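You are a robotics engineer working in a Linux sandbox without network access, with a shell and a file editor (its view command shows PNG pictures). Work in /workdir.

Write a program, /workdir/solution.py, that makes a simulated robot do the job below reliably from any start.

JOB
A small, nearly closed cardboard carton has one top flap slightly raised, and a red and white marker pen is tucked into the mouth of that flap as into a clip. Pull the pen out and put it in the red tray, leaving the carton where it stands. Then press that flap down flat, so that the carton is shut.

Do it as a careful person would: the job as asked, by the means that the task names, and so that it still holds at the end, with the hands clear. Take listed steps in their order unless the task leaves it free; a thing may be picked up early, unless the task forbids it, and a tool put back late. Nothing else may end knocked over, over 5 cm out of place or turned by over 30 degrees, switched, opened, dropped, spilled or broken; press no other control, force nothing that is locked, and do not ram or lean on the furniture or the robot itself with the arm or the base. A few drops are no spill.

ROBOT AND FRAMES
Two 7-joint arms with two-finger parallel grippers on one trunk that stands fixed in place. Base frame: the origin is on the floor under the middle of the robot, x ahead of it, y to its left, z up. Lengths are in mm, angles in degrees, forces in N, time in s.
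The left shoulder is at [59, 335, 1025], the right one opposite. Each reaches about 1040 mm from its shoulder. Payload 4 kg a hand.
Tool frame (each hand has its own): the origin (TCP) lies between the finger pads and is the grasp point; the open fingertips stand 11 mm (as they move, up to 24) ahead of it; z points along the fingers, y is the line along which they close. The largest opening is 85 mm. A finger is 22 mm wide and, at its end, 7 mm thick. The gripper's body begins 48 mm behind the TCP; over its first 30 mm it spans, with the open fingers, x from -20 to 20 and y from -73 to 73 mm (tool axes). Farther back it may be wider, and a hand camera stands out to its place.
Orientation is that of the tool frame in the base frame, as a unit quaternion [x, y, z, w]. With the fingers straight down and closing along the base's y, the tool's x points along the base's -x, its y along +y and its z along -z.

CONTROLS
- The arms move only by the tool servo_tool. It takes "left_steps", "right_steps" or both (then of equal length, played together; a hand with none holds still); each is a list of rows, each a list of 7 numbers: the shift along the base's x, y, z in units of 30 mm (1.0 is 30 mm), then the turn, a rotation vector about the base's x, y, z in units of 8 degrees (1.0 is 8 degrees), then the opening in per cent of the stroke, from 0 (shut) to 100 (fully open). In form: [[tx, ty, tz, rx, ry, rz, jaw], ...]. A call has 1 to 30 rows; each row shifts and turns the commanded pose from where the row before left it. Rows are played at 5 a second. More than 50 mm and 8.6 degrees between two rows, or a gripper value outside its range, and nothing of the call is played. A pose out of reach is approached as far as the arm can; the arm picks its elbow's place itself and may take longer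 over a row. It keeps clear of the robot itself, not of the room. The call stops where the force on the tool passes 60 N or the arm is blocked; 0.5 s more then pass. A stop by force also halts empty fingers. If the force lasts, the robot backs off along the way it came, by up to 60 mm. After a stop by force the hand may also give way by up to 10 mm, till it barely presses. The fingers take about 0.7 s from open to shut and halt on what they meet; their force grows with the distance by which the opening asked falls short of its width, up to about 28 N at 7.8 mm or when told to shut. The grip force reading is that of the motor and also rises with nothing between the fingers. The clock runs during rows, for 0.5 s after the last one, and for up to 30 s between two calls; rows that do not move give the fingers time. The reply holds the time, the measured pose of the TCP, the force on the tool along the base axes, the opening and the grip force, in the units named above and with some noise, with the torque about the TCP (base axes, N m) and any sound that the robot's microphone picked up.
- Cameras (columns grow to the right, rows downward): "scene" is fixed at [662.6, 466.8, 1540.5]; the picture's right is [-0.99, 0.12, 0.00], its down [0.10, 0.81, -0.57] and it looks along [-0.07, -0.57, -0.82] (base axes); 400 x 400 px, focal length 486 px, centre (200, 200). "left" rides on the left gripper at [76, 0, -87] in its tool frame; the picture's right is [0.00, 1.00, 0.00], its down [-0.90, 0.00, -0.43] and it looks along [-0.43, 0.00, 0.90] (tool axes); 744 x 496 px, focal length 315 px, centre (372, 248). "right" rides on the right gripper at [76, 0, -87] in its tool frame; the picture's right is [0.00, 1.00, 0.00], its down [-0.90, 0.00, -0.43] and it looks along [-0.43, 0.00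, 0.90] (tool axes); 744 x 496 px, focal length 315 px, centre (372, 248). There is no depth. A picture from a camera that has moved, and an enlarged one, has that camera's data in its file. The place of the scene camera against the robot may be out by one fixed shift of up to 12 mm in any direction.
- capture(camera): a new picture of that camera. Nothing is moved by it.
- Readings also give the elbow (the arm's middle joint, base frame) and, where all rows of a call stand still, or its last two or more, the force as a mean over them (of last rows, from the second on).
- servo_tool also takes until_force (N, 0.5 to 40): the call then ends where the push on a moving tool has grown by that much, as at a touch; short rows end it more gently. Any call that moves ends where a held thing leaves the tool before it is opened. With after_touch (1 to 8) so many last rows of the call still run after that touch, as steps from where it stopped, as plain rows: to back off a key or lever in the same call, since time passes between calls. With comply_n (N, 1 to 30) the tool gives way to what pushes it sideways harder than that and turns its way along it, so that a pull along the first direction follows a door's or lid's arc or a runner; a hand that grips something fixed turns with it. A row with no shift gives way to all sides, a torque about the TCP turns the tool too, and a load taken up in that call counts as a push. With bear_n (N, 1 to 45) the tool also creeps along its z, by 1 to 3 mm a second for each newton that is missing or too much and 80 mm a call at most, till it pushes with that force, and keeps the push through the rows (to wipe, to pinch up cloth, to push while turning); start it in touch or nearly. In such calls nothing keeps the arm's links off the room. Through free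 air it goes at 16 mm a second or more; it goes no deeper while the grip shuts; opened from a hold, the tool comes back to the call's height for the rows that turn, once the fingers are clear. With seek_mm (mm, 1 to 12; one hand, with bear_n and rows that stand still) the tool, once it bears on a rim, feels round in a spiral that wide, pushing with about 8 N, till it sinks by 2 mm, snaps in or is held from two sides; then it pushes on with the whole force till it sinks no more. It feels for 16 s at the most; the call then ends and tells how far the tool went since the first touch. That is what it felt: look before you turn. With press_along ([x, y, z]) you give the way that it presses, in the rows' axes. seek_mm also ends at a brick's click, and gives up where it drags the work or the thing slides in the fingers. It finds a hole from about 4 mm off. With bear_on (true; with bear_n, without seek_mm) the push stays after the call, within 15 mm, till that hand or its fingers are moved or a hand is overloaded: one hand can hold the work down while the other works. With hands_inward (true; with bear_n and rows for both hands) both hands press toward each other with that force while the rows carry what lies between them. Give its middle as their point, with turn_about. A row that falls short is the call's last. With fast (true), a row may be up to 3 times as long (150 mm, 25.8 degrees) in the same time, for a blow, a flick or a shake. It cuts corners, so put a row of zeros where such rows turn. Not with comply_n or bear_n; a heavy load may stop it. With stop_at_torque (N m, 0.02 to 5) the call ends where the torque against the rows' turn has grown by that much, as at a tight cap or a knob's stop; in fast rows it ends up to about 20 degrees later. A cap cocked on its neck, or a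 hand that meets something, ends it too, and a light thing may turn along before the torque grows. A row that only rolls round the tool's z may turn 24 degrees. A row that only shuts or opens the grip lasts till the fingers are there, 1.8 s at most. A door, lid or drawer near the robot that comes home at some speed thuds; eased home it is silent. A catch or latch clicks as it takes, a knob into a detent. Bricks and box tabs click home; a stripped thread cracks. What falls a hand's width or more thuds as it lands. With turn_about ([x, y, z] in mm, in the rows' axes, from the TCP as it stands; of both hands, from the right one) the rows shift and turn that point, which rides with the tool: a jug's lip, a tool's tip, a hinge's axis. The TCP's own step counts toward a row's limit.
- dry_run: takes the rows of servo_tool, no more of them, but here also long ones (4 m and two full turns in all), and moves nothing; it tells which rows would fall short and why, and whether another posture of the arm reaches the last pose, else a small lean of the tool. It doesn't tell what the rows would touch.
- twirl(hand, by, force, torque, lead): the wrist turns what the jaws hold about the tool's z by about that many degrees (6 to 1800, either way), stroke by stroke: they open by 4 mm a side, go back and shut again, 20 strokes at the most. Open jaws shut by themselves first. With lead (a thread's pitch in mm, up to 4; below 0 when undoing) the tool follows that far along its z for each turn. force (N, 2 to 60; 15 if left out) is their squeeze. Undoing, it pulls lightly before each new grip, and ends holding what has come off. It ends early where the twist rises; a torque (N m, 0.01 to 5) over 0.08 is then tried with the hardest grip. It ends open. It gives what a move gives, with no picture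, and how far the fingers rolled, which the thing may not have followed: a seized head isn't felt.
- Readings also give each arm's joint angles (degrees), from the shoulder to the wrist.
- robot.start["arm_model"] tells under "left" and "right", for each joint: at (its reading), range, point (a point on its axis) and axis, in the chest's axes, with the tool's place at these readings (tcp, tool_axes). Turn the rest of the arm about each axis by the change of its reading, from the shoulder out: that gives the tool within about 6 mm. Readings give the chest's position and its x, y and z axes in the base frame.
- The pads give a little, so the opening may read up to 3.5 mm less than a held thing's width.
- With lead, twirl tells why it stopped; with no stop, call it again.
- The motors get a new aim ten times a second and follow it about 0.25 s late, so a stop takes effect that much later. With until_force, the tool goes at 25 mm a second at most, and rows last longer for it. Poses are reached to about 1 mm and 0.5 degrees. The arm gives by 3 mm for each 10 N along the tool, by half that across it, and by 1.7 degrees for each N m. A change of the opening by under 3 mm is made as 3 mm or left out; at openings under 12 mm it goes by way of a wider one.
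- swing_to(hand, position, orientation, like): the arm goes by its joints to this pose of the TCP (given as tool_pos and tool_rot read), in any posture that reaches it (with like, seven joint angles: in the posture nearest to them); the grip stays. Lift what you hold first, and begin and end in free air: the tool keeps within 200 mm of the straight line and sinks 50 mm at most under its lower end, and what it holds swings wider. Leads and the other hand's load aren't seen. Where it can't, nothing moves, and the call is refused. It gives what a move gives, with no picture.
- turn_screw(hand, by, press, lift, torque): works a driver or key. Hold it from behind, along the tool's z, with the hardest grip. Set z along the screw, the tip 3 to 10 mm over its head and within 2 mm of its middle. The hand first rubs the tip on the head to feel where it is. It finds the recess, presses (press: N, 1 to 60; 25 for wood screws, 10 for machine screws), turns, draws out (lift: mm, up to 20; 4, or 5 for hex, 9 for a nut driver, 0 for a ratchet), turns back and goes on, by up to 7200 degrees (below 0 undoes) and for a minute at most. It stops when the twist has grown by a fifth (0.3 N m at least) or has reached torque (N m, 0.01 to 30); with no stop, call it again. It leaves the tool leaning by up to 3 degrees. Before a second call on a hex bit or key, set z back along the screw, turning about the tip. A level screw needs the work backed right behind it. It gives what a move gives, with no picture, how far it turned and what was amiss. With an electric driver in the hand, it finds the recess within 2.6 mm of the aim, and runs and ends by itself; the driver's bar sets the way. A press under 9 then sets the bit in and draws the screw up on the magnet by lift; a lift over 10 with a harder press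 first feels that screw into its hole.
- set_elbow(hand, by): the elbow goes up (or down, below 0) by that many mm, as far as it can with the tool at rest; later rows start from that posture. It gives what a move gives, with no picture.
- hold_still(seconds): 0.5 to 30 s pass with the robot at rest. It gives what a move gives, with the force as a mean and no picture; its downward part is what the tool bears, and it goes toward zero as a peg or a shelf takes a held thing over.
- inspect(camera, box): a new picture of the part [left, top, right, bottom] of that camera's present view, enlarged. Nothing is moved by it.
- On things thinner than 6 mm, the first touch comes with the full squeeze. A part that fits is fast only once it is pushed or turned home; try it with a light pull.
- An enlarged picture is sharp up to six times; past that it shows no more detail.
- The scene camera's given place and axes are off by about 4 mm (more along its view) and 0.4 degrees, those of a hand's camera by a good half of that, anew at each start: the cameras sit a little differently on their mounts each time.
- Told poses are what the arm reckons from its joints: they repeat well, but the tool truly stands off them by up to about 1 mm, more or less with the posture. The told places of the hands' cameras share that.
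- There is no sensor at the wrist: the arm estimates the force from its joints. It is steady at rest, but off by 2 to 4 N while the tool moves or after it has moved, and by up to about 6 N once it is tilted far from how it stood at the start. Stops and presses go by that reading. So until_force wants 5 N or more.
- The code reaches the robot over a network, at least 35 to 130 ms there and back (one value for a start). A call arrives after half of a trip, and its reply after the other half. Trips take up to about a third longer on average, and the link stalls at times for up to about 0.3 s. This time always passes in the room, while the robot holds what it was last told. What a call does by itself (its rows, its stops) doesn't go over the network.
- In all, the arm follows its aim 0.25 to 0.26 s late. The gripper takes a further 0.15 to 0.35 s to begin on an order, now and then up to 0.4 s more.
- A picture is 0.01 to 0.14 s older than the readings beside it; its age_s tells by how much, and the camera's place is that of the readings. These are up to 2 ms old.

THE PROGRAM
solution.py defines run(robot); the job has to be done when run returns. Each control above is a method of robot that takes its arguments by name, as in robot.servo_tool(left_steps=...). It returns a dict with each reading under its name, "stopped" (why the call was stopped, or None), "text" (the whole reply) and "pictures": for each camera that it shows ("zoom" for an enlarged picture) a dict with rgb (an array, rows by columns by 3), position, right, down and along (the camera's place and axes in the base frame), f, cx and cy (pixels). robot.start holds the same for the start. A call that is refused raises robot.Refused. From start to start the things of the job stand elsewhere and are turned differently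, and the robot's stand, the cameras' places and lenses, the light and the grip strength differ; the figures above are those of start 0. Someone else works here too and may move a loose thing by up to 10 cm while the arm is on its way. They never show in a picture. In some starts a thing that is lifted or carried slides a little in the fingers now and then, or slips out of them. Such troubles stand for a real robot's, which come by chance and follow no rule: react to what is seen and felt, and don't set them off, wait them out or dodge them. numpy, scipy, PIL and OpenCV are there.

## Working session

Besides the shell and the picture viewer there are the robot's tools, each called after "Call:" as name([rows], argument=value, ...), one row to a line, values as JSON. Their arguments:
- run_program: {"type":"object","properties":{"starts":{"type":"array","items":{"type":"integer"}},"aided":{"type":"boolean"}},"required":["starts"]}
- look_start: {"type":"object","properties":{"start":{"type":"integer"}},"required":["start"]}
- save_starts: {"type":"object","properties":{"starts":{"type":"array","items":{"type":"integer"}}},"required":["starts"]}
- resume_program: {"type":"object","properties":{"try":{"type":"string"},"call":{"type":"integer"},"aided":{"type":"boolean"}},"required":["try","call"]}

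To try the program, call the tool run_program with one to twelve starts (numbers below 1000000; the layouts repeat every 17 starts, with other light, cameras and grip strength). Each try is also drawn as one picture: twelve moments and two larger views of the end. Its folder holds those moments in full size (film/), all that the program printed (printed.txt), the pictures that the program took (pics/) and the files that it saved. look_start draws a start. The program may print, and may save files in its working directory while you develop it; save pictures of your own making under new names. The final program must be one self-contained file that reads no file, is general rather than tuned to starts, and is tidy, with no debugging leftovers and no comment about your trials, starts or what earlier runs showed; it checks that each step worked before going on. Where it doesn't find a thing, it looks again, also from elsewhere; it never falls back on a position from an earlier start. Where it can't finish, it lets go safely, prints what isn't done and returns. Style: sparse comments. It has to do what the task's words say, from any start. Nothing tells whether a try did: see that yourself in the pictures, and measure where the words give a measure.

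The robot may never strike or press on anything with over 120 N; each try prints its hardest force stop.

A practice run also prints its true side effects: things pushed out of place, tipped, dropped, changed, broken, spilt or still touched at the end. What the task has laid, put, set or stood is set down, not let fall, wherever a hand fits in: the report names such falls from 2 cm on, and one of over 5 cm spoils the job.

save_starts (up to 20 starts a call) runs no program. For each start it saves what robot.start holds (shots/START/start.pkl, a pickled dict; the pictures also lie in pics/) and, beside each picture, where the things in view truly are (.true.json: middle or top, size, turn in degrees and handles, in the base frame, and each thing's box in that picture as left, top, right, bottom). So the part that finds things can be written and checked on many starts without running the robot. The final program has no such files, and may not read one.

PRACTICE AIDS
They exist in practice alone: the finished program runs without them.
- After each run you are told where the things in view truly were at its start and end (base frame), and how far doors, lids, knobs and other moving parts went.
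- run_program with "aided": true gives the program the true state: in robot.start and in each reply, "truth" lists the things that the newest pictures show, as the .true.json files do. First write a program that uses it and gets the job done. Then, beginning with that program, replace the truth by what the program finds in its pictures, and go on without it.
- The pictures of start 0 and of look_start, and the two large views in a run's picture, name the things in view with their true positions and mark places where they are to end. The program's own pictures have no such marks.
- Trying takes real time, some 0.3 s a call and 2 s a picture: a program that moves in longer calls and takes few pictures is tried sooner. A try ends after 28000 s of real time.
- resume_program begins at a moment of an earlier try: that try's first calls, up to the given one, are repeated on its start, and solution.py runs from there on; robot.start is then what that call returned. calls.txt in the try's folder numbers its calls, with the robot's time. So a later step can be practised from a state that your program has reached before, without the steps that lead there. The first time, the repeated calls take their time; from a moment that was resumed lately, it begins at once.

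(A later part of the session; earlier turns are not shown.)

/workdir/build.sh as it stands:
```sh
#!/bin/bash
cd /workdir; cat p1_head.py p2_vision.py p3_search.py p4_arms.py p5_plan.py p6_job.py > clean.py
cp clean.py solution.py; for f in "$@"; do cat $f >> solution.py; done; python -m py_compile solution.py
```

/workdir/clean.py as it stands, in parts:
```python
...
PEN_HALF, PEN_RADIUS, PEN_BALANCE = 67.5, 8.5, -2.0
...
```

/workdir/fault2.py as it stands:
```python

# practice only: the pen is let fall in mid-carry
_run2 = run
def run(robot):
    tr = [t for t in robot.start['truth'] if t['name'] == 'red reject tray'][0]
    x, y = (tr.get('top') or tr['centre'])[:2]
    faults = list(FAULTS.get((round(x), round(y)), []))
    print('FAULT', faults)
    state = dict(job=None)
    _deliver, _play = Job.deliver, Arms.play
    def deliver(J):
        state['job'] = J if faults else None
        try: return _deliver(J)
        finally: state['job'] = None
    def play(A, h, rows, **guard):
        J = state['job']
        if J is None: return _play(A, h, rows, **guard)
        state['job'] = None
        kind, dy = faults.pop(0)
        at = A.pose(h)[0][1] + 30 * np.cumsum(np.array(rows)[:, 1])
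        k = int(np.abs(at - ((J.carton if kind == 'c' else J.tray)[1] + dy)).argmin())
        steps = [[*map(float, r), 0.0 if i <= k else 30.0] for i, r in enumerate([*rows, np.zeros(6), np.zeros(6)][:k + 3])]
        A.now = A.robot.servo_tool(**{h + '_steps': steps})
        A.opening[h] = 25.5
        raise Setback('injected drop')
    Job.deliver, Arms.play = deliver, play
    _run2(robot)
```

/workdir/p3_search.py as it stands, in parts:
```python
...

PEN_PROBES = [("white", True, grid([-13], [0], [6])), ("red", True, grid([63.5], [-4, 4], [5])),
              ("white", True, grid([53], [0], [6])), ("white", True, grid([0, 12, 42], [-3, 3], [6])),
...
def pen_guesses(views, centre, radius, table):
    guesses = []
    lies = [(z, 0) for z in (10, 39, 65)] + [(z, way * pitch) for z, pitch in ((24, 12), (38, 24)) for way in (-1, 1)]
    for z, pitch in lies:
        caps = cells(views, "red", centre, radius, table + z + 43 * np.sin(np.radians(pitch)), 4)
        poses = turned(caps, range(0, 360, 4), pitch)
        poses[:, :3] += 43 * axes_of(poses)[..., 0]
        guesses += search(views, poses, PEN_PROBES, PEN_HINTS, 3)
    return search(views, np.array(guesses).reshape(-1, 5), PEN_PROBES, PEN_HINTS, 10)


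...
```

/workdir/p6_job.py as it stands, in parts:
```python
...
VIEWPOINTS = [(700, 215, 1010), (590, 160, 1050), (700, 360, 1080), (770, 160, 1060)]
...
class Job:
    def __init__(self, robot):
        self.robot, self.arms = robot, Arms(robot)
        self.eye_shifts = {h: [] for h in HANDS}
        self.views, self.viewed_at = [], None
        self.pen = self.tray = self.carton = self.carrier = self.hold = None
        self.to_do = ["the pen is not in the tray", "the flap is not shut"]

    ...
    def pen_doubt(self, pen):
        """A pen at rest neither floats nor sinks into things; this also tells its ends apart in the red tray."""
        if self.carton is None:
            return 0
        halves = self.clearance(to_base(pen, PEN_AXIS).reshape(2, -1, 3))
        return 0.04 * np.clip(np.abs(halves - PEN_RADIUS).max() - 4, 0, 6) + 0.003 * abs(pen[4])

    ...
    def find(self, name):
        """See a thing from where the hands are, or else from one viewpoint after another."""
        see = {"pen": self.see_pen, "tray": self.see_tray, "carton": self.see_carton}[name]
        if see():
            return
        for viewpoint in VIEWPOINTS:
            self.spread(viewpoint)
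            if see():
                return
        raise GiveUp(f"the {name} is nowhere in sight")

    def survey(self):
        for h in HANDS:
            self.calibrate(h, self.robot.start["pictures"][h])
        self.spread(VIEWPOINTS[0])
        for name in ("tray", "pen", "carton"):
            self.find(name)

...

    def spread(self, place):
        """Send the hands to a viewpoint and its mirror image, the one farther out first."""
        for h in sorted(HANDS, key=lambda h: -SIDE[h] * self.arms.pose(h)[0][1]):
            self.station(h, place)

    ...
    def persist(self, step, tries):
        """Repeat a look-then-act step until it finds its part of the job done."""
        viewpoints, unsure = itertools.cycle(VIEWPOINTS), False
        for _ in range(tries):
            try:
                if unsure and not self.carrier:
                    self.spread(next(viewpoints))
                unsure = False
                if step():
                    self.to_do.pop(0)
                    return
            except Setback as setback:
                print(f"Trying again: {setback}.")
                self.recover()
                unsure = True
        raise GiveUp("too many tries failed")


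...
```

View /workdir/m.png

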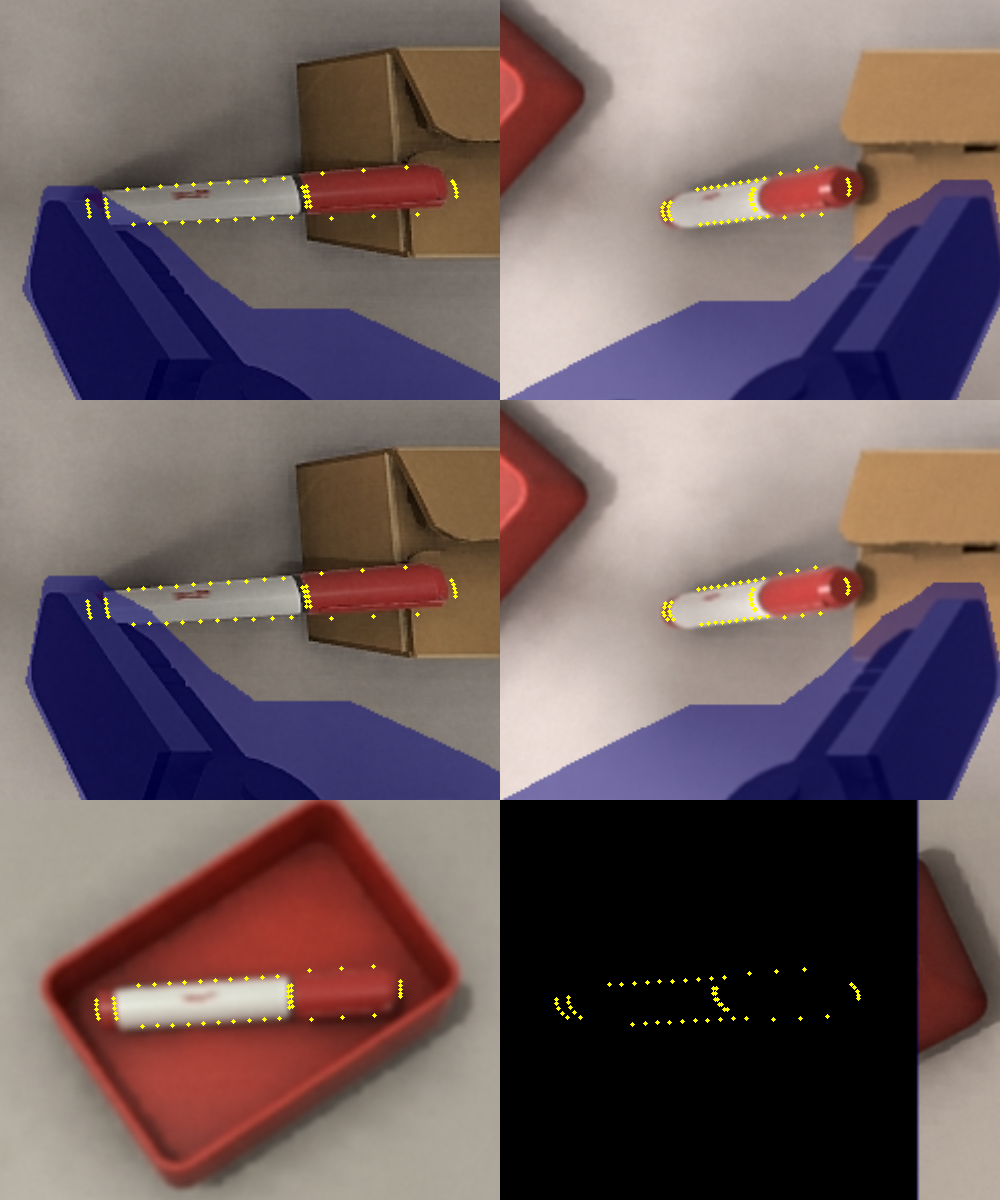

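```bash
cd /workdir && python - <<'E'
def sub(f,a,b):
    s=open(f).read(); assert a in s,(f,a); open(f,'w').write(s.replace(a,b))
sub('p6_job.py','np.clip(np.abs(halves - PEN_RADIUS).max() - 4, 0, 6)','np.clip(max(4.5 - halves.min(), halves.max() - 15), 0, 6)')
sub('p3_search.py','''    lies = [(z, 0) for z in (10, 39, 65)] + [(z, way * pitch) for z, pitch in ((24, 12), (38, 24)) for way in (-1, 1)]
    for z, pitch in lies:
''','''    for z, pitch in PEN_LIES:
''')
sub('p3_search.py','PEN_PROBES = [','''# Height over the table and pitch: flat on the table, the tray's rim or the carton, or leaning on one of them.
PEN_LIES = [(10, 0), (39, 0), (65, 0), (24, 12), (24, -12), (36, 24), (36, -24), (48, 36), (48, -36)]
PEN_PROBES = [''')
sub('p6_job.py','''        for viewpoint in VIEWPOINTS:
            self.spread(viewpoint)
''','''        for _ in VIEWPOINTS:
            self.change_view()
''')
sub('p6_job.py','''        self.spread(VIEWPOINTS[0])
        for name''','''        self.change_view()
        for name''')
sub('p6_job.py','''        self.spread(VIEWPOINTS[0])
''','''        self.change_view()
''')
sub('p6_job.py','''    def spread(self, place):
        """Send the hands to a viewpoint and its mirror image, the one farther out first."""
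''','''    def change_view(self):
        """Send the hands to the next viewpoint and its mirror image, the one farther out first."""
        place = next(self.viewpoints)
''')
sub('p6_job.py','''        viewpoints, unsure = itertools.cycle(VIEWPOINTS), False
''','''        unsure = False
''')
sub('p6_job.py','self.spread(next(viewpoints))','self.change_view()')
sub('p6_job.py','''        self.views, self.viewed_at = [], None
''','''        self.views, self.viewed_at, self.viewpoints = [], None, itertools.cycle(VIEWPOINTS)
''')
E
grep -n spread p*.py; cat > f2.py <<'E'
FAULTS = {(795,145):[('c',20)], (796,179):[('c',0)], (725,213):[('c',40)], (761,324):[('t',-85)], (720,333):[('t',-100)], (828,285):[('c',30)]}
E
./build.sh dev.py fault2.py f2.py;  OMP_NUM_THREADS=1 python t_loc.py
```

```text
165 ok
010_start4 62.2 w=85.3 true [856. 103. 792. 157.   0.] err [-5.   3.1  3.6  0.2  0. ] in True True 2.0s
010_start4 77.7 w=85.3 true [856. 103. 792. 157.   0.] err [-5.5  3.4  4.6 -0.   0. ] in True True 2.1s
012_start48 111.0 w=36.0 true [716. 346. 792. 141.   0.] err [-0.6 -2.2  5.4  0.   0. ] in True True 1.4s
012_start48 113.9 w=36.0 true [716. 346. 792. 141.   0.] err [-1.1 -2.4  5.7 -0.   0. ] in True True 1.3s
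013_start17 61.8 w=85.2 true [765. -72. 846.  92.   0.] err [1.1 5.1 2.7 0.8 0.1] in False False 1.4s
013_start19 80.9 w=85.1 true [810. 187. 792. 148.   0.] err [-5.3  0.9  1.7  0.4  0. ] in True True 1.6s
013_start20 61.0 unseen w=85.1 true [698.    6.  818.   97.   29.3]
013_start29 59.7 w=84.6 true [783.  124.  812.  115.   21.3] err [-2.5 -0.1  0.7  0.3 -6.8] in False False 1.3s
013_start29 69.0 w=35.9 true [783.  124.  812.  115.   21.3] err [-2.5 -0.1 -1.5  1.4 -7.5] in False False 1.8s
```

Call:
run_program(starts=[17,19,20,32,48,26], aided=true)

```text
start 17: the program ran to its end; ended at 135 s after 78 calls; force stops 0; side effects: none; picture: runs/014_start17/film.png
truly, at the start (base frame, mm): marker pen middle [763.0, -143.0, 845.0], turned -90.0 degrees; red reject tray top [795.0, 145.0, 783.0], turned 106.0 degrees; screw carton back flap middle [794.0, -120.0, 845.0], turned to -65.0 degrees (shut -90.0, open 0.0); screw carton front flap middle [748.0, -120.0, 835.0], turned to -90.0 degrees (shut -90.0, open 5.0); screw carton right flap middle [770.0, -165.0, 832.0], turned to -90.0 degrees (shut -90.0, open 13.0); screw carton left flap middle [770.0, -75.0, 832.0], turned to -90.0 degrees (shut -90.0, open 0.0); screw carton middle [770.0, -120.0, 807.0], turned -90.0 degrees
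truly, at the end (base frame, mm): marker pen middle [805.0, 149.0, 792.0], turned -73.0 degrees; red reject tray top [795.0, 145.0, 783.0], turned 106.0 degrees; screw carton back flap middle [791.0, -119.0, 835.0], turned to -90.0 degrees (shut -90.0, open 0.0); screw carton front flap middle [747.0, -120.0, 835.0], turned to -90.0 degrees (shut -90.0, open 5.0); screw carton left flap middle [768.0, -74.0, 832.0], turned to -90.0 degrees (shut -90.0, open 0.0); screw carton right flap middle [769.0, -165.0, 832.0], turned to -90.0 degrees (shut -90.0, open 13.0); screw carton middle [769.0, -119.0, 807.0], turned -89.0 degrees; screw middle [786.0, -139.0, 786.0], turned -77.0 degrees; red reject tray middle [795.0, 145.0, 795.0], turned 106.0 degrees; cable gland middle [966.0, -242.0, 792.0], turned 125.0 degrees; cross-head screwdriver middle [970.0, 134.0, 792.0], turned -96.0 degrees; screw middle [960.0, -320.0, 785.0], turned -87.0 degrees; screw middle [970.0, -308.0, 785.0], turned 158.0 degrees; screw middle [980.0, -330.0, 785.0], turned -2.0 degrees; screw middle [958.0, -363.0, 785.0], turned 88.0 degrees; socket box middle [1040.0, -250.0, 804.0], turned -87.0 degrees
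truly, parts that move: screw carton back flap turns from -90 (shut) to 0 (open) degrees: -65 at the start, -90 to -64.9 on the way, -90 at the end; screw carton front flap turns from -90 (shut) to 5 (open) degrees: -90 at the start, -90 to -90 on the way, -90 at the end; screw carton right flap turns from -90 (shut) to 13 (open) degrees: -90 at the start, -90 to -90 on the way, -90 at the end; screw carton left flap turns from -90 (shut) to 0 (open) degrees: -90 at the start, -90 to -90 on the way, -90 at the end; socket lid turns from 0 (shut) to 115 (open) degrees: -0 at the start, -0 to -0 on the way, -0 at the end; gasket carton front flap turns from -90 (shut) to 8 (open) degrees: 8 at the start, 8 to 8 on the way, 8 at the end; gasket carton right flap turns from -90 (shut) to 0 (open) degrees: 0 at the start, 0 to 0 on the way, 0 at the end; socket lid turns from 0 (shut) to 115 (open) degrees: -0 at the start, -0 to -0 on the way, -0 at the end
FAULT [('c', 20)]
Trying again: injected drop.
Done: the pen is in the tray and the flap is shut.

start 19: the program ran to its end; ended at 115 s after 71 calls; force stops 0; side effects: marker pen was let fall 2 cm into its place; picture: runs/014_start19/film.png
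truly, at the start (base frame, mm): marker pen middle [813.0, -143.0, 845.0], turned -90.0 degrees; red reject tray top [796.0, 179.0, 783.0], turned 169.0 degrees; screw carton back flap middle [844.0, -120.0, 845.0], turned to -65.0 degrees (shut -90.0, open 0.0); screw carton front flap middle [798.0, -120.0, 835.0], turned to -90.0 degrees (shut -90.0, open 5.0)
truly, at the end (base frame, mm): marker pen middle [813.0, -121.0, 846.0], turned -88.0 degrees; red reject tray top [796.0, 179.0, 783.0], turned 169.0 degrees; screw carton back flap middle [844.0, -120.0, 845.0], turned to -65.0 degrees (shut -90.0, open 0.0); screw carton front flap middle [798.0, -120.0, 835.0], turned to -90.0 degrees (shut -90.0, open 5.0); screw carton right flap middle [820.0, -165.0, 832.0], turned to -90.0 degrees (shut -90.0, open 13.0); screw carton left flap middle [820.0, -74.0, 832.0], turned to -90.0 degrees (shut -90.0, open 0.0); screw carton middle [820.0, -120.0, 807.0], turned -90.0 degrees; red reject tray middle [796.0, 179.0, 795.0], turned 169.0 degrees; cross-head screwdriver middle [1020.0, 134.0, 792.0], turned -96.0 degrees; cable gland middle [1016.0, -242.0, 792.0], turned 125.0 degrees; socket lid middle [1051.0, 262.0, 805.0], turned to -0.0 degrees (shut 0.0, open 115.0); gasket middle [1049.0, 274.0, 805.0], turned -99.0 degrees; lidded socket middle [1049.0, 279.0, 805.0], turned -105.0 degrees; screw middle [1010.0, -319.0, 785.0], turned -87.0 degrees; screw middle [1020.0, -307.0, 785.0], turned 158.0 degrees; socket with one screw standing middle [1050.0, 295.0, 805.0], turned -100.0 degrees
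truly, parts that move: screw carton back flap turns from -90 (shut) to 0 (open) degrees: -65 at the start, -65 to -65 on the way, -65 at the end; screw carton front flap turns from -90 (shut) to 5 (open) degrees: -90 at the start, -90 to -90 on the way, -90 at the end; screw carton left flap turns from -90 (shut) to 0 (open) degrees: -90 at the start, -90 to -90 on the way, -90 at the end; screw carton right flap turns from -90 (shut) to 13 (open) degrees: -90 at the start, -90 to -90 on the way, -90 at the end; parts scale tare button slides from 0 (shut) to 2 (open) mm: -0 at the start, -0 to -0 on the way, -0 at the end; socket lid turns from 0 (shut) to 115 (open) degrees: -0 at the start, -0 to -0 on the way, -0 at the end
FAULT [('c', 0)]
Trying again: injected drop.
Trying again: neither hand can get at the pen.
Trying again: neither hand can get at the pen.
Trying again: neither hand can get at the pen.
Trying again: neither hand can get at the pen.
Trying again: neither hand can get at the pen.
Trying again: neither hand can get at the pen.
Trying again: neither hand can get at the pen.
Trying again: neither hand can get at the pen.
Trying again: neither hand can get at the pen.
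Trying again: neither hand can get at the pen.
Trying again: neither hand can get at the pen.
Not done: the pen is not in the tray and the flap is not shut, because too many tries failed.

start 20: the program ran to its end; ended at 114 s after 65 calls; force stops 0; side effects: none; picture: runs/014_start20/film.png
truly, at the start (base frame, mm): marker pen middle [713.0, -143.0, 845.0], turned -90.0 degrees; red reject tray top [725.0, 213.0, 783.0], turned -39.0 degrees; screw carton back flap middle [744.0, -120.0, 845.0], turned to -65.0 degrees (shut -90.0, open 0.0); screw carton front flap middle [698.0, -120.0, 835.0], turned to -90.0 degrees (shut -90.0, open 5.0); screw carton right flap middle [720.0, -165.0, 832.0], turned to -90.0 degrees (shut -90.0, open 13.0); red reject tray middle [725.0, 213.0, 795.0], turned -39.0 degrees; screw carton left flap middle [720.0, -75.0, 832.0], turned to -90.0 degrees (shut -90.0, open 0.0); screw carton middle [720.0, -120.0, 807.0], turned -90.0 degrees
truly, at the end (base frame, mm): marker pen middle [724.0, 213.0, 791.0], turned -69.0 degrees; red reject tray top [725.0, 213.0, 783.0], turned -39.0 degrees; screw carton back flap middle [742.0, -120.0, 835.0], turned to -90.0 degrees (shut -90.0, open 0.0); screw carton front flap middle [698.0, -120.0, 835.0], turned to -90.0 degrees (shut -90.0, open 5.0); screw carton left flap middle [720.0, -75.0, 832.0], turned to -90.0 degrees (shut -90.0, open 0.0); screw carton right flap middle [720.0, -165.0, 832.0], turned to -90.0 degrees (shut -90.0, open 13.0); screw carton middle [720.0, -120.0, 807.0], turned -90.0 degrees; screw middle [737.0, -140.0, 786.0], turned -78.0 degrees; cable gland middle [916.0, -242.0, 792.0], turned 125.0 degrees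; cross-head screwdriver middle [920.0, 134.0, 792.0], turned -96.0 degrees; red reject tray middle [725.0, 213.0, 795.0], turned -39.0 degrees; screw middle [910.0, -320.0, 785.0], turned -87.0 degrees; screw middle [920.0, -308.0, 785.0], turned 158.0 degrees; screw middle [930.0, -330.0, 785.0], turned -2.0 degrees; screw middle [908.0, -363.0, 785.0], turned 88.0 degrees; socket box middle [990.0, -250.0, 804.0], turned -87.0 degrees
truly, parts that move: screw carton back flap turns from -90 (shut) to 0 (open) degrees: -65 at the start, -90 to -65 on the way, -90 at the end; screw carton front flap turns from -90 (shut) to 5 (open) degrees: -90 at the start, -90 to -90 on the way, -90 at the end; screw carton right flap turns from -90 (shut) to 13 (open) degrees: -90 at the start, -90 to -90 on the way, -90 at the end; screw carton left flap turns from -90 (shut) to 0 (open) degrees: -90 at the start, -90 to -90 on the way, -90 at the end; socket lid turns from 0 (shut) to 115 (open) degrees: -0 at the start, -0 to -0 on the way, -0 at the end; gasket carton front flap turns from -90 (shut) to 8 (open) degrees: 8 at the start, 8 to 8 on the way, 8 at the end; gasket carton right flap turns from -90 (shut) to 0 (open) degrees: 0 at the start, 0 to 0 on the way, 0 at the end
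FAULT [('c', 40)]
Trying again: injected drop.
Done: the pen is in the tray and the flap is shut.

start 32: the program ran to its end; ended at 113 s after 65 calls; force stops 0; side effects: none; picture: runs/014_start32/film.png
truly, at the start (base frame, mm): marker pen middle [763.0, -143.0, 845.0], turned -90.0 degrees; red reject tray top [761.0, 324.0, 783.0], turned -171.0 degrees; screw carton back flap middle [794.0, -120.0, 845.0], turned to -65.0 degrees (shut -90.0, open 0.0); screw carton front flap middle [748.0, -120.0, 835.0], turned to -90.0 degrees (shut -90.0, open 5.0); screw carton right flap middle [770.0, -165.0, 832.0], turned to -90.0 degrees (shut -90.0, open 13.0); screw carton left flap middle [770.0, -75.0, 832.0], turned to -90.0 degrees (shut -90.0, open 0.0); screw carton middle [770.0, -120.0, 807.0], turned -90.0 degrees; red reject tray middle [761.0, 324.0, 795.0], turned -171.0 degrees
truly, at the end (base frame, mm): marker pen middle [763.0, 331.0, 793.0], turned -21.0 degrees; red reject tray top [763.0, 330.0, 783.0], turned -171.0 degrees; screw carton back flap middle [792.0, -120.0, 835.0], turned to -90.0 degrees (shut -90.0, open 0.0); screw carton front flap middle [748.0, -120.0, 835.0], turned to -90.0 degrees (shut -90.0, open 5.0); screw carton right flap middle [770.0, -165.0, 832.0], turned to -90.0 degrees (shut -90.0, open 13.0); screw carton left flap middle [770.0, -74.0, 832.0], turned to -90.0 degrees (shut -90.0, open 0.0); screw carton middle [770.0, -120.0, 807.0], turned -90.0 degrees; screw middle [787.0, -139.0, 786.0], turned -78.0 degrees; cable gland middle [966.0, -242.0, 792.0], turned 125.0 degrees; cross-head screwdriver middle [970.0, 134.0, 792.0], turned -96.0 degrees; screw middle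 [960.0, -320.0, 785.0], turned -87.0 degrees; screw middle [970.0, -308.0, 785.0], turned 158.0 degrees; screw middle [980.0, -330.0, 785.0], turned -2.0 degrees; red reject tray middle [763.0, 330.0, 795.0], turned -171.0 degrees; screw middle [958.0, -363.0, 785.0], turned 88.0 degrees; socket box middle [1040.0, -250.0, 804.0], turned -87.0 degrees
truly, parts that move: screw carton back flap turns from -90 (shut) to 0 (open) degrees: -65 at the start, -90 to -65 on the way, -90 at the end; screw carton front flap turns from -90 (shut) to 5 (open) degrees: -90 at the start, -90 to -90 on the way, -90 at the end; screw carton right flap turns from -90 (shut) to 13 (open) degrees: -90 at the start, -90 to -90 on the way, -90 at the end; screw carton left flap turns from -90 (shut) to 0 (open) degrees: -90 at the start, -90 to -90 on the way, -90 at the end; socket lid turns from 0 (shut) to 115 (open) degrees: -0 at the start, -0 to -0 on the way, -0 at the end; gasket carton front flap turns from -90 (shut) to 8 (open) degrees: 8 at the start, 8 to 8 on the way, 8 at the end
FAULT [('t', -85)]
Trying again: injected drop.
Done: the pen is in the tray and the flap is shut.

start 48: the program ran to its end; ended at 126 s after 69 calls; force stops 0; side effects: none; picture: runs/014_start48/film.png
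truly, at the start (base frame, mm): marker pen middle [763.0, -93.0, 845.0], turned -90.0 degrees; red reject tray top [720.0, 333.0, 783.0], turned -9.0 degrees; screw carton back flap middle [794.0, -70.0, 845.0], turned to -65.0 degrees (shut -90.0, open 0.0); red reject tray middle [720.0, 333.0, 795.0], turned -9.0 degrees; screw carton right flap middle [770.0, -115.0, 832.0], turned to -90.0 degrees (shut -90.0, open 13.0); screw carton front flap middle [748.0, -70.0, 835.0], turned to -90.0 degrees (shut -90.0, open 5.0); screw carton left flap middle [770.0, -24.0, 832.0], turned to -90.0 degrees (shut -90.0, open 0.0); screw carton middle [770.0, -70.0, 807.0], turned -90.0 degrees
truly, at the end (base frame, mm): marker pen middle [721.0, 333.0, 791.0], turned -39.0 degrees; red reject tray top [721.0, 335.0, 783.0], turned -9.0 degrees; screw carton back flap middle [792.0, -70.0, 835.0], turned to -90.0 degrees (shut -90.0, open 0.0); screw carton front flap middle [748.0, -70.0, 835.0], turned to -90.0 degrees (shut -90.0, open 5.0); screw carton right flap middle [770.0, -115.0, 832.0], turned to -90.0 degrees (shut -90.0, open 13.0); screw carton left flap middle [770.0, -24.0, 832.0], turned to -90.0 degrees (shut -90.0, open 0.0); screw carton middle [770.0, -70.0, 807.0], turned -90.0 degrees; screw middle [787.0, -89.0, 786.0], turned -78.0 degrees; cable gland middle [966.0, -192.0, 792.0], turned 125.0 degrees; red reject tray middle [721.0, 335.0, 795.0], turned -9.0 degrees; cross-head screwdriver middle [970.0, 184.0, 792.0], turned -96.0 degrees; screw middle [960.0, -269.0, 785.0], turned -87.0 degrees; screw middle [970.0, -257.0, 785.0], turned 158.0 degrees; screw middle [980.0, -280.0, 785.0], turned -2.0 degrees; screw middle [958.0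, -313.0, 785.0], turned 88.0 degrees; socket box middle [1040.0, -200.0, 804.0], turned -87.0 degrees
truly, parts that move: screw carton back flap turns from -90 (shut) to 0 (open) degrees: -65 at the start, -90 to -65 on the way, -90 at the end; screw carton right flap turns from -90 (shut) to 13 (open) degrees: -90 at the start, -90 to -90 on the way, -90 at the end; screw carton front flap turns from -90 (shut) to 5 (open) degrees: -90 at the start, -90 to -90 on the way, -90 at the end; screw carton left flap turns from -90 (shut) to 0 (open) degrees: -90 at the start, -90 to -90 on the way, -90 at the end; socket lid turns from 0 (shut) to 115 (open) degrees: -0 at the start, -0 to -0 on the way, -0 at the end
FAULT [('t', -100)]
Trying again: injected drop.
Trying again: the right hand stopped short (out of reach).
Done: the pen is in the tray and the flap is shut.

start 26: the program ran to its end; ended at 155 s after 82 calls; force stops 0; side effects: none; picture: runs/014_start26/film.png
truly, at the start (base frame, mm): marker pen middle [763.0, -143.0, 845.0], turned -90.0 degrees; red reject tray top [828.0, 285.0, 783.0], turned 151.0 degrees; screw carton back flap middle [794.0, -120.0, 845.0], turned to -65.0 degrees (shut -90.0, open 0.0); screw carton front flap middle [748.0, -120.0, 835.0], turned to -90.0 degrees (shut -90.0, open 5.0); screw carton right flap middle [770.0, -165.0, 832.0], turned to -90.0 degrees (shut -90.0, open 13.0); screw carton middle [770.0, -120.0, 807.0], turned -90.0 degrees; screw carton left flap middle [770.0, -75.0, 832.0], turned to -90.0 degrees (shut -90.0, open 0.0)
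truly, at the end (base frame, mm): marker pen middle [826.0, 283.0, 793.0], turned -47.0 degrees; red reject tray top [828.0, 285.0, 783.0], turned 151.0 degrees; screw carton back flap middle [792.0, -119.0, 835.0], turned to -90.0 degrees (shut -90.0, open 0.0); screw carton front flap middle [748.0, -120.0, 835.0], turned to -90.0 degrees (shut -90.0, open 5.0); screw carton right flap middle [770.0, -165.0, 832.0], turned to -90.0 degrees (shut -90.0, open 13.0); screw carton left flap middle [770.0, -74.0, 832.0], turned to -90.0 degrees (shut -90.0, open 0.0); screw carton middle [770.0, -120.0, 807.0], turned -90.0 degrees; screw middle [787.0, -139.0, 786.0], turned -77.0 degrees; cable gland middle [966.0, -242.0, 792.0], turned 125.0 degrees; cross-head screwdriver middle [970.0, 134.0, 792.0], turned -96.0 degrees; screw middle [960.0, -320.0, 785.0], turned -87.0 degrees; screw middle [970.0, -308.0, 785.0], turned 158.0 degrees; screw middle [980.0, -330.0, 785.0], turned -2.0 degrees; screw middle [958.0, -363.0, 785.0], turned 88.0 degrees; socket box middle [1040.0, -250.0, 804.0], turned -87.0 degrees; grey parts tray middle [1005.0, -320.0, 787.0], turned -90.0 degrees
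truly, parts that move: screw carton back flap turns from -90 (shut) to 0 (open) degrees: -65 at the start, -90 to -65 on the way, -90 at the end; screw carton front flap turns from -90 (shut) to 5 (open) degrees: -90 at the start, -90 to -90 on the way, -90 at the end; screw carton right flap turns from -90 (shut) to 13 (open) degrees: -90 at the start, -90 to -90 on the way, -90 at the end; screw carton left flap turns from -90 (shut) to 0 (open) degrees: -90 at the start, -90 to -90 on the way, -90 at the end; socket lid turns from 0 (shut) to 115 (open) degrees: -0 at the start, -0 to -0 on the way, -0 at the end; gland carton front flap turns from -90 (shut) to 11 (open) degrees: 11 at the start, 11 to 11 on the way, 11 at the end; gasket carton front flap turns from -90 (shut) to 8 (open) degrees: 8 at the start, 8 to 8 on the way, 8 at the end; gasket carton left flap turns from -90 (shut) to 0 (open) degrees: -15 at the start, -15 to -15 on the way, -15 at the end
FAULT [('c', 30)]
Trying again: injected drop.
Trying again: the right hand stopped short (out of reach).
Done: the pen is in the tray and the flap is shut.
```

```bash
cd /workdir; f(){ cut -c1-170 runs/014_start$1/trace.txt | grep -v "fit \|see carton\|pen_in_tray" | sed 's/ err .* F / F /' | awk "/raised/{p=1} p" | head -$2; }; echo 48; f 48 30; echo 26; f 26 40; echo 32; f 32 22
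```

```text
48
follow raised Setback('injected drop')
  50.7 ('left', 28.0) w 28.4 F [0.9, 0.2, -1.1] [-0.6, -0.9, -1.2] 
  51.9 left n=1 to [705.6 301.8 895.2 -18.9 -18.  -45.1] F [0.1, 0.7, -2.0] w 28.4 
  52.7 ('right', 28.0) w 27.6 F [0.3, 0.7, -1.7] [-0.5, -1.2, -1.2] 
  54.0 right n=1 to [ 734.  -177.5  996.6   14.3   -3.5  -88.8] F [-0.9, -0.8, -0.2] w 27.6 
  57.6 left n=12 to [ 590.  160. 1050.    0.  -30.    0.] F [1.3, 0.1, -1.8] w 85.2 
  62.4 right n=10 to [ 590. -160. 1050.    0.  -30.    0.] F [1.2, -1.0, -0.4] w 85.2 
      TRUE pen [711.0, 231.0, 788.0] -35.0 54 [774.0, 802.0]
    see tray True [720.4 333.9 779.7 171.    0. ] 0.13s
    see pen True [711.3 231.  789.1 144.4  -0. ] 1.34s
  67.0 right n=10 to [ 520. -330. 1080.    0.  -30.    0.] F [0.1, 0.7, 0.2] w 85.2 
  70.6 left n=12 to [712.9 229.8 871.    0.    0.  -35.6] F [0.3, -0.8, -0.8] w 35.6 
      TRUE pen [711.0, 231.0, 788.0] -35.0 54 [774.0, 802.0]
    best_hold [-2.  7.  0.  0.  0.] 0.01s
  72.3 left n=2 to [713.  231.  825.5   0.    0.  -35.9] F [-0.5, -1.0, -0.8] w 35.6 
  73.7 left n=1 to [713.  231.  805.5   0.    0.  -35.9] F [-0.5, 0.2, 0.0] w 35.6 
  75.1 ('left', 0) w 16.8 F [-0.4, 0.1, 0.0] [0.3, 0.2, 0.4] 
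    grasp [-2.  7.  0.  0.  0.] 0.10s
    release 3.5 [721.  331.5 810.5] 0.01s
  77.1 left n=7 to [721.  331.5 849.5   3.9  -3.1 -39. ] F [-0.8, 0.6, -1.9] w 16.4 
      TRUE pen [721.0, 333.0, 829.0] -38.0 58 [816.0, 843.0]
    see tray True [720.6 334.7 779.9 170.9  -0. ] 0.07s
    release 3.5 [723.1 334.6 810.7] 0.01s
  78.9 left n=2 to [723.1 334.6 822.7  -3.9   3.2 -39.1] F [-0.8, 0.2, -1.0] w 16.4 
  80.3 left n=1 to [723.1 334.6 810.7  -3.9   3.2 -39.1] F [-0.1, 0.1, 0.4] w 16.4 
  81.9 ('left', 28.0) w 28.4 F [0.0, 0.6, 0.0] [0.0, -0.2, 0.1] 
  83.1 left n=1 to [726.3 337.7 860.7  -3.6   3.2 -39. ] F [1.4, 0.0, -1.1] w 28.4 
  86.9 left n=8 to [626.2 335.1 939.6  -0.  -38.   -0. ] F [2.2, -1.1, -1.5] w 85.2 
      TRUE pen [721.0, 333.0, 791.0] -39.0 54 [777.0, 805.0]
    see tray True [720.3 333.7 780.1 171.   -0. ] 0.07s
26
follow raised Setback('injected drop')
  49.4 ('left', 28.0) w 28.3 F [0.7, 0.7, -2.0] [-0.1, -0.1, 0.0] 
  50.7 left n=1 to [751.   -7.6 931.1 -37.5  -9.8 -83.3] F [2.3, 0.9, -2.0] w 28.3 
  51.7 ('right', 28.0) w 28.1 F [2.3, 0.7, -2.1] [-0.2, -0.2, 0.0] 
  53.0 right n=1 to [ 735.8 -226.8  994.7   14.2   -3.1  -88.6] F [-0.9, 0.4, 1.4] w 28.1 
  58.0 right n=10 to [ 590. -160. 1050.    0.  -30.    0.] F [0.0, -0.1, 0.9] w 85.2 
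  64.4 left n=14 to [ 590.  160. 1050.    0.  -30.    0.] F [-0.3, -0.1, 0.2] w 85.2 
      TRUE pen [760.0, -65.0, 846.0] -89.0 36 [832.0, 860.0]
    see tray True [829.8 282.8 778.5 151.4   0. ] 0.14s
    see pen True [760.5 -64.8 846.9  90.7   2.1] 1.47s
    best_hold None 0.01s
    best_hold [ -2.  12. -25.   0.  -3.] 0.00s
  69.0 right n=10 to [ 520. -330. 1080.    0.  -30.    0.] F [0.3, 0.6, 1.5] w 85.2 
  75.4 left n=14 to [733.8 -32.5 918.   -1.8 -20.  -88.9] F [0.6, 1.2, -1.2] w 36.0 
      TRUE pen [760.0, -65.0, 846.0] -89.0 36 [832.0, 860.0]
    best_hold [ 30.  12.   0.   0. -20.] 0.00s
  77.1 left n=2 to [748.8 -35.1 874.3  -0.1 -20.  -90.3] F [0.7, 0.4, -0.2] w 36.0 
  78.7 left n=1 to [755.7 -35.1 855.5  -0.1 -20.  -90.3] F [-0.1, 0.1, -0.7] w 36.0 
  80.0 ('left', 0) w 16.3 F [0.3, 0.0, -1.0] [0.7, -0.1, 1.3] 
    grasp [ 30.  12.   0.   0. -20.] 0.11s
  81.4 left n=1 to [738.5 -35.1 855.7  -0.1 -20.1 -90.1] F [0.1, -0.5, -1.6] w 16.3 
  82.6 ('left', 28.0) w 28.3 F [0.0, -1.0, -1.3] [0.6, -0.1, 1.3] 
  83.9 left n=1 to [721.1 -34.8 902.7  -0.  -20.2 -90.1] F [0.5, -0.2, -0.9] w 28.3 
  86.3 right n=10 to [ 700. -360. 1080.    0.  -30.    0.] F [-2.0, 0.4, 0.2] w 85.2 
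  91.5 left n=20 to [ 700.  360. 1080.    0.  -30.    0.] F [0.8, -0.9, -1.1] w 85.2 
      TRUE pen [741.0, -64.0, 846.0] -90.0 36 [832.0, 860.0]
    see tray True [829.3 282.6 779.6 151.    0. ] 0.07s
    see pen True [742.7 -63.9 844.3  90.4   0. ] 0.02s
    best_hold None 0.01s
    best_hold [ -2.  12. -25.   0.  -6.] 0.00s
  94.7 right n=10 to [ 520. -330. 1080.    0.  -30.    0.] F [0.6, 0.0, 1.0] w 85.2 
  99.6 left n=19 to [742.2   2.6 909.3 -40.   -0.3 -89.6] F [1.4, 1.7, -0.4] w 36.5 
      TRUE pen [741.0, -64.0, 846.0] -90.0 36 [832.0, 860.0]
    best_hold [ 12.   3. -40.   0.   0.] 0.01s
 101.1 left n=2 to [740.3 -26.6 876.6 -40.   -0.1 -89.8] F [0.7, 1.8, -1.7] w 36.5 
 102.6 left n=1 to [740.3 -39.5 861.2 -40.   -0.1 -89.8] F [1.7, 2.1, -1.8] w 36.5 
 103.8 ('left', 0) w 16.8 F [1.7, 1.6, -2.4] [-0.6, 0.6, 1.0] 
    grasp [ 12.   3. -40.   0.   0.] 0.10s
    release 2.6 [811.9 301.2 810. ] 0.01s
 107.8 left n=17 to [811.9 301.2 849.  -29.2 -27.3 -47. ] F [0.5, -0.2, -1.6] w 16.8 
32
follow raised Setback('injected drop')
  50.6 ('left', 28.0) w 28.1 F [-0.9, 0.1, 0.5] [-0.2, -0.8, -0.1] 
  51.8 left n=1 to [736.3 289.6 895.5 -12.6 -21.8 -28.1] F [0.0, 1.4, 0.1] w 28.1 
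  52.6 ('right', 28.0) w 28.5 F [0.4, 1.0, -0.1] [-0.3, -0.9, 0.1] 
  53.8 right n=1 to [ 733.1 -224.1  992.2   14.1   -4.   -88.5] F [-0.8, -1.5, -0.1] w 28.5 
  57.8 left n=13 to [ 590.  160. 1050.    0.  -30.    0.] F [-0.1, 2.3, 1.4] w 85.1 
  62.8 right n=10 to [ 590. -160. 1050.    0.  -30.    0.] F [-1.3, -0.9, -0.3] w 85.1 
      TRUE pen [747.0, 208.0, 790.0] -23.0 90 [779.0, 801.0]
    see tray True [762.8 332.5 775.8   8.8   0. ] 0.11s
    see pen True [746.  208.  786.5 158.2   0. ] 1.24s
  67.0 right n=10 to [ 520. -330. 1080.    0.  -30.    0.] F [-0.8, -0.3, 1.3] w 85.1 
  70.8 left n=12 to [747.8 207.3 866.4  -0.   -0.  -21.8] F [0.5, -0.6, -0.3] w 36.5 
      TRUE pen [747.0, 208.0, 790.0] -23.0 90 [779.0, 801.0]
    best_hold [-2.  9.  0.  0.  0.] 0.01s
  72.3 left n=2 to [746.7 205.6 821.6  -0.   -0.  -19.1] F [1.6, 0.0, -0.4] w 36.5 
  73.9 left n=1 to [746.7 205.6 801.6  -0.   -0.  -19.1] F [1.0, -0.7, 2.4] w 36.5 
  75.3 ('left', 0) w 16.7 F [2.2, 1.0, 3.1] [-0.8, -1.7, 0.9] 
    grasp [-2.  9.  0.  0.  0.] 0.10s
    release 2.6 [764.2 330.6 806. ] 0.01s
  77.5 left n=8 to [764.2 330.6 845.    4.7  -1.8 -21.2] F [0.7, -0.8, 0.0] w 16.3 
      TRUE pen [763.0, 331.0, 830.0] -21.0 86 [819.0, 841.0]
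    see tray True [762.  331.1 778.7   8.8   0. ] 0.07s
```

```bash
cd /workdir && for s in 48 26; do grep -n -B4 -A7 "out of reach" runs/014_start$s/trace.txt | grep -v "fit " | cut -c1-190; n=$(grep -n -i "short\|reach" runs/014_start$s/calls.txt | head -3 | cut -c1-400); echo "$n"; done; head -5 runs/014_start48/calls.txt | cut -c1-300; grep "see tray" runs/014_start32/trace.txt | head -5
```

```text
120-    seam_width 13.600000000000001 0.03s
121-  97.8 right n=7 to [786.6 -70.3 908.4   0.1 -20.    0.1] err [ 0.  -0.5 -1.2  0.3 -0.2  0.1] F [-0.6, 0.2, 0.2] w 0.0 
122-  98.8 right n=1 to [786.6 -70.3 885.4   0.1 -20.    0.1] err [ 0.  -0.2  0.7  0.  -0.   0.2] F [0.2, 0.0, 1.6] w 0.0 
123- 103.6 right n=1 to [786.6 -70.3 855.4   0.1 -20.    0.1] err [ 1.  -0.   6.9  0.  -0.1  0.2] F [-2.2, -1.4, 8.5] w 0.0  heard: thud
124:follow raised Setback('the right hand stopped short (out of reach)')
125- 107.8 ('right', 28.0) w 28.0 F [1.4, 0.2, -1.7] [0.6, -0.9, -1.3] 
126- 109.0 right n=1 to [769.7 -70.3 947.3  -0.2 -20.   -0.2] err [-0.6  0.5 -0.9  0.  -0.   0.1] F [0.1, -0.8, -0.5] w 28.0 
127- 111.5 left n=10 to [ 700.  360. 1080.    0.  -30.    0.] err [ 0.1 -0.8 -0.4  0.1 -0.   0.1] F [1.0, -0.7, -1.9] w 85.2 
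128- 115.7 right n=16 to [ 700. -360. 1080.    0.  -30.    0.] err [-0.5  1.  -0.4 -0.   0.1  0.4] F [-0.2, -0.8, 0.0] w 84.8 
129- 118.1 left n=10 to [ 520.  330. 1080.    0.  -30.    0.] err [-0.5  0.3  0.7 -0.4 -0.2 -0.2] F [1.8, 0.4, -1.0] w 85.2 
130- 122.5 right n=16 to [674.9 -70.6 926.3   0.1 -38.    0.1] err [-0.6 -0.8 -0.4  0.2  0.2 -0. ] F [1.3, -0.6, -0.2] w 84.8 
131-      TRUE pen [721.0, 333.0, 791.0] -39.0 54 [777.0, 805.0]

151-    seam_width 12.600000000000001 0.03s
152- 129.2 right n=7 to [ 788.8 -121.   909.2    0.2  -15.     0.6] err [-0.4  0.4 -0.6  0.1  0.2  0.2] F [0.1, 0.1, 0.0] w 0.0 
153- 130.4 right n=1 to [ 788.8 -121.   886.2    0.2  -15.     0.6] err [-0.  -1.2  0.6 -0.  -0.7 -0.5] F [-0.7, 0.0, 1.1] w 0.0 
154- 135.2 right n=1 to [ 788.8 -121.   856.2    0.2  -15.     0.6] err [1.  1.6 5.5 0.2 0.3 0.1] F [-2.8, -0.1, 8.3] w 0.0  heard: thud
155:follow raised Setback('the right hand stopped short (out of reach)')
156- 139.3 ('right', 28.0) w 28.1 F [0.8, -0.6, -0.7] [-0.3, -0.4, 0.3] 
157- 140.5 right n=1 to [ 776.2 -119.2  948.1    0.3  -14.5    0.7] err [ 0.8 -0.3 -0.4  0.   0.   0. ] F [1.1, 0.0, -1.0] w 28.1 
158- 143.9 left n=15 to [ 770.  160. 1060.    0.  -30.    0.] err [ 0.  -0.1 -0.8  0.1  0.2  0.2] F [-0.7, -0.4, -1.2] w 85.2 
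159- 146.7 right n=7 to [ 770. -160. 1060.    0.  -30.    0.] err [-0.3 -0.1  0.2  0.2  0.2  0.4] F [0.5, 0.4, 0.5] w 85.2 
160- 150.1 left n=15 to [ 520.  330. 1080.    0.  -30.    0.] err [-0.9  0.1  0.  -0.1 -0.   0.2] F [0.1, -0.2, -1.9] w 85.2 
161- 152.2 right n=9 to [ 674.8 -122.2  927.4    0.4  -38.     0.6] err [ 0.1 -0.3  0.4 -0.3 -0.2 -0.6] F [-0.5, -0.3, 1.5] w 85.2 
162-      TRUE pen [826.0, 283.0, 793.0] -47.0 36 [779.0, 806.0]

1 6.6 s servo_tool
2 8.7 s servo_tool
3 15.3 s servo_tool
4 16.7 s servo_tool
5 16.8 s capture
    see tray True [759.2 325.1 776.4   8.8  -0. ] 0.23s
    see tray True [759.2 325.1 776.4   8.8  -0. ] 0.02s
    see tray True [762.8 332.5 775.8   8.8   0. ] 0.11s
    see tray True [762.  331.1 778.7   8.8   0. ] 0.07s
    see tray True [761.3 330.7 778.8   8.9   0. ] 0.07s
```

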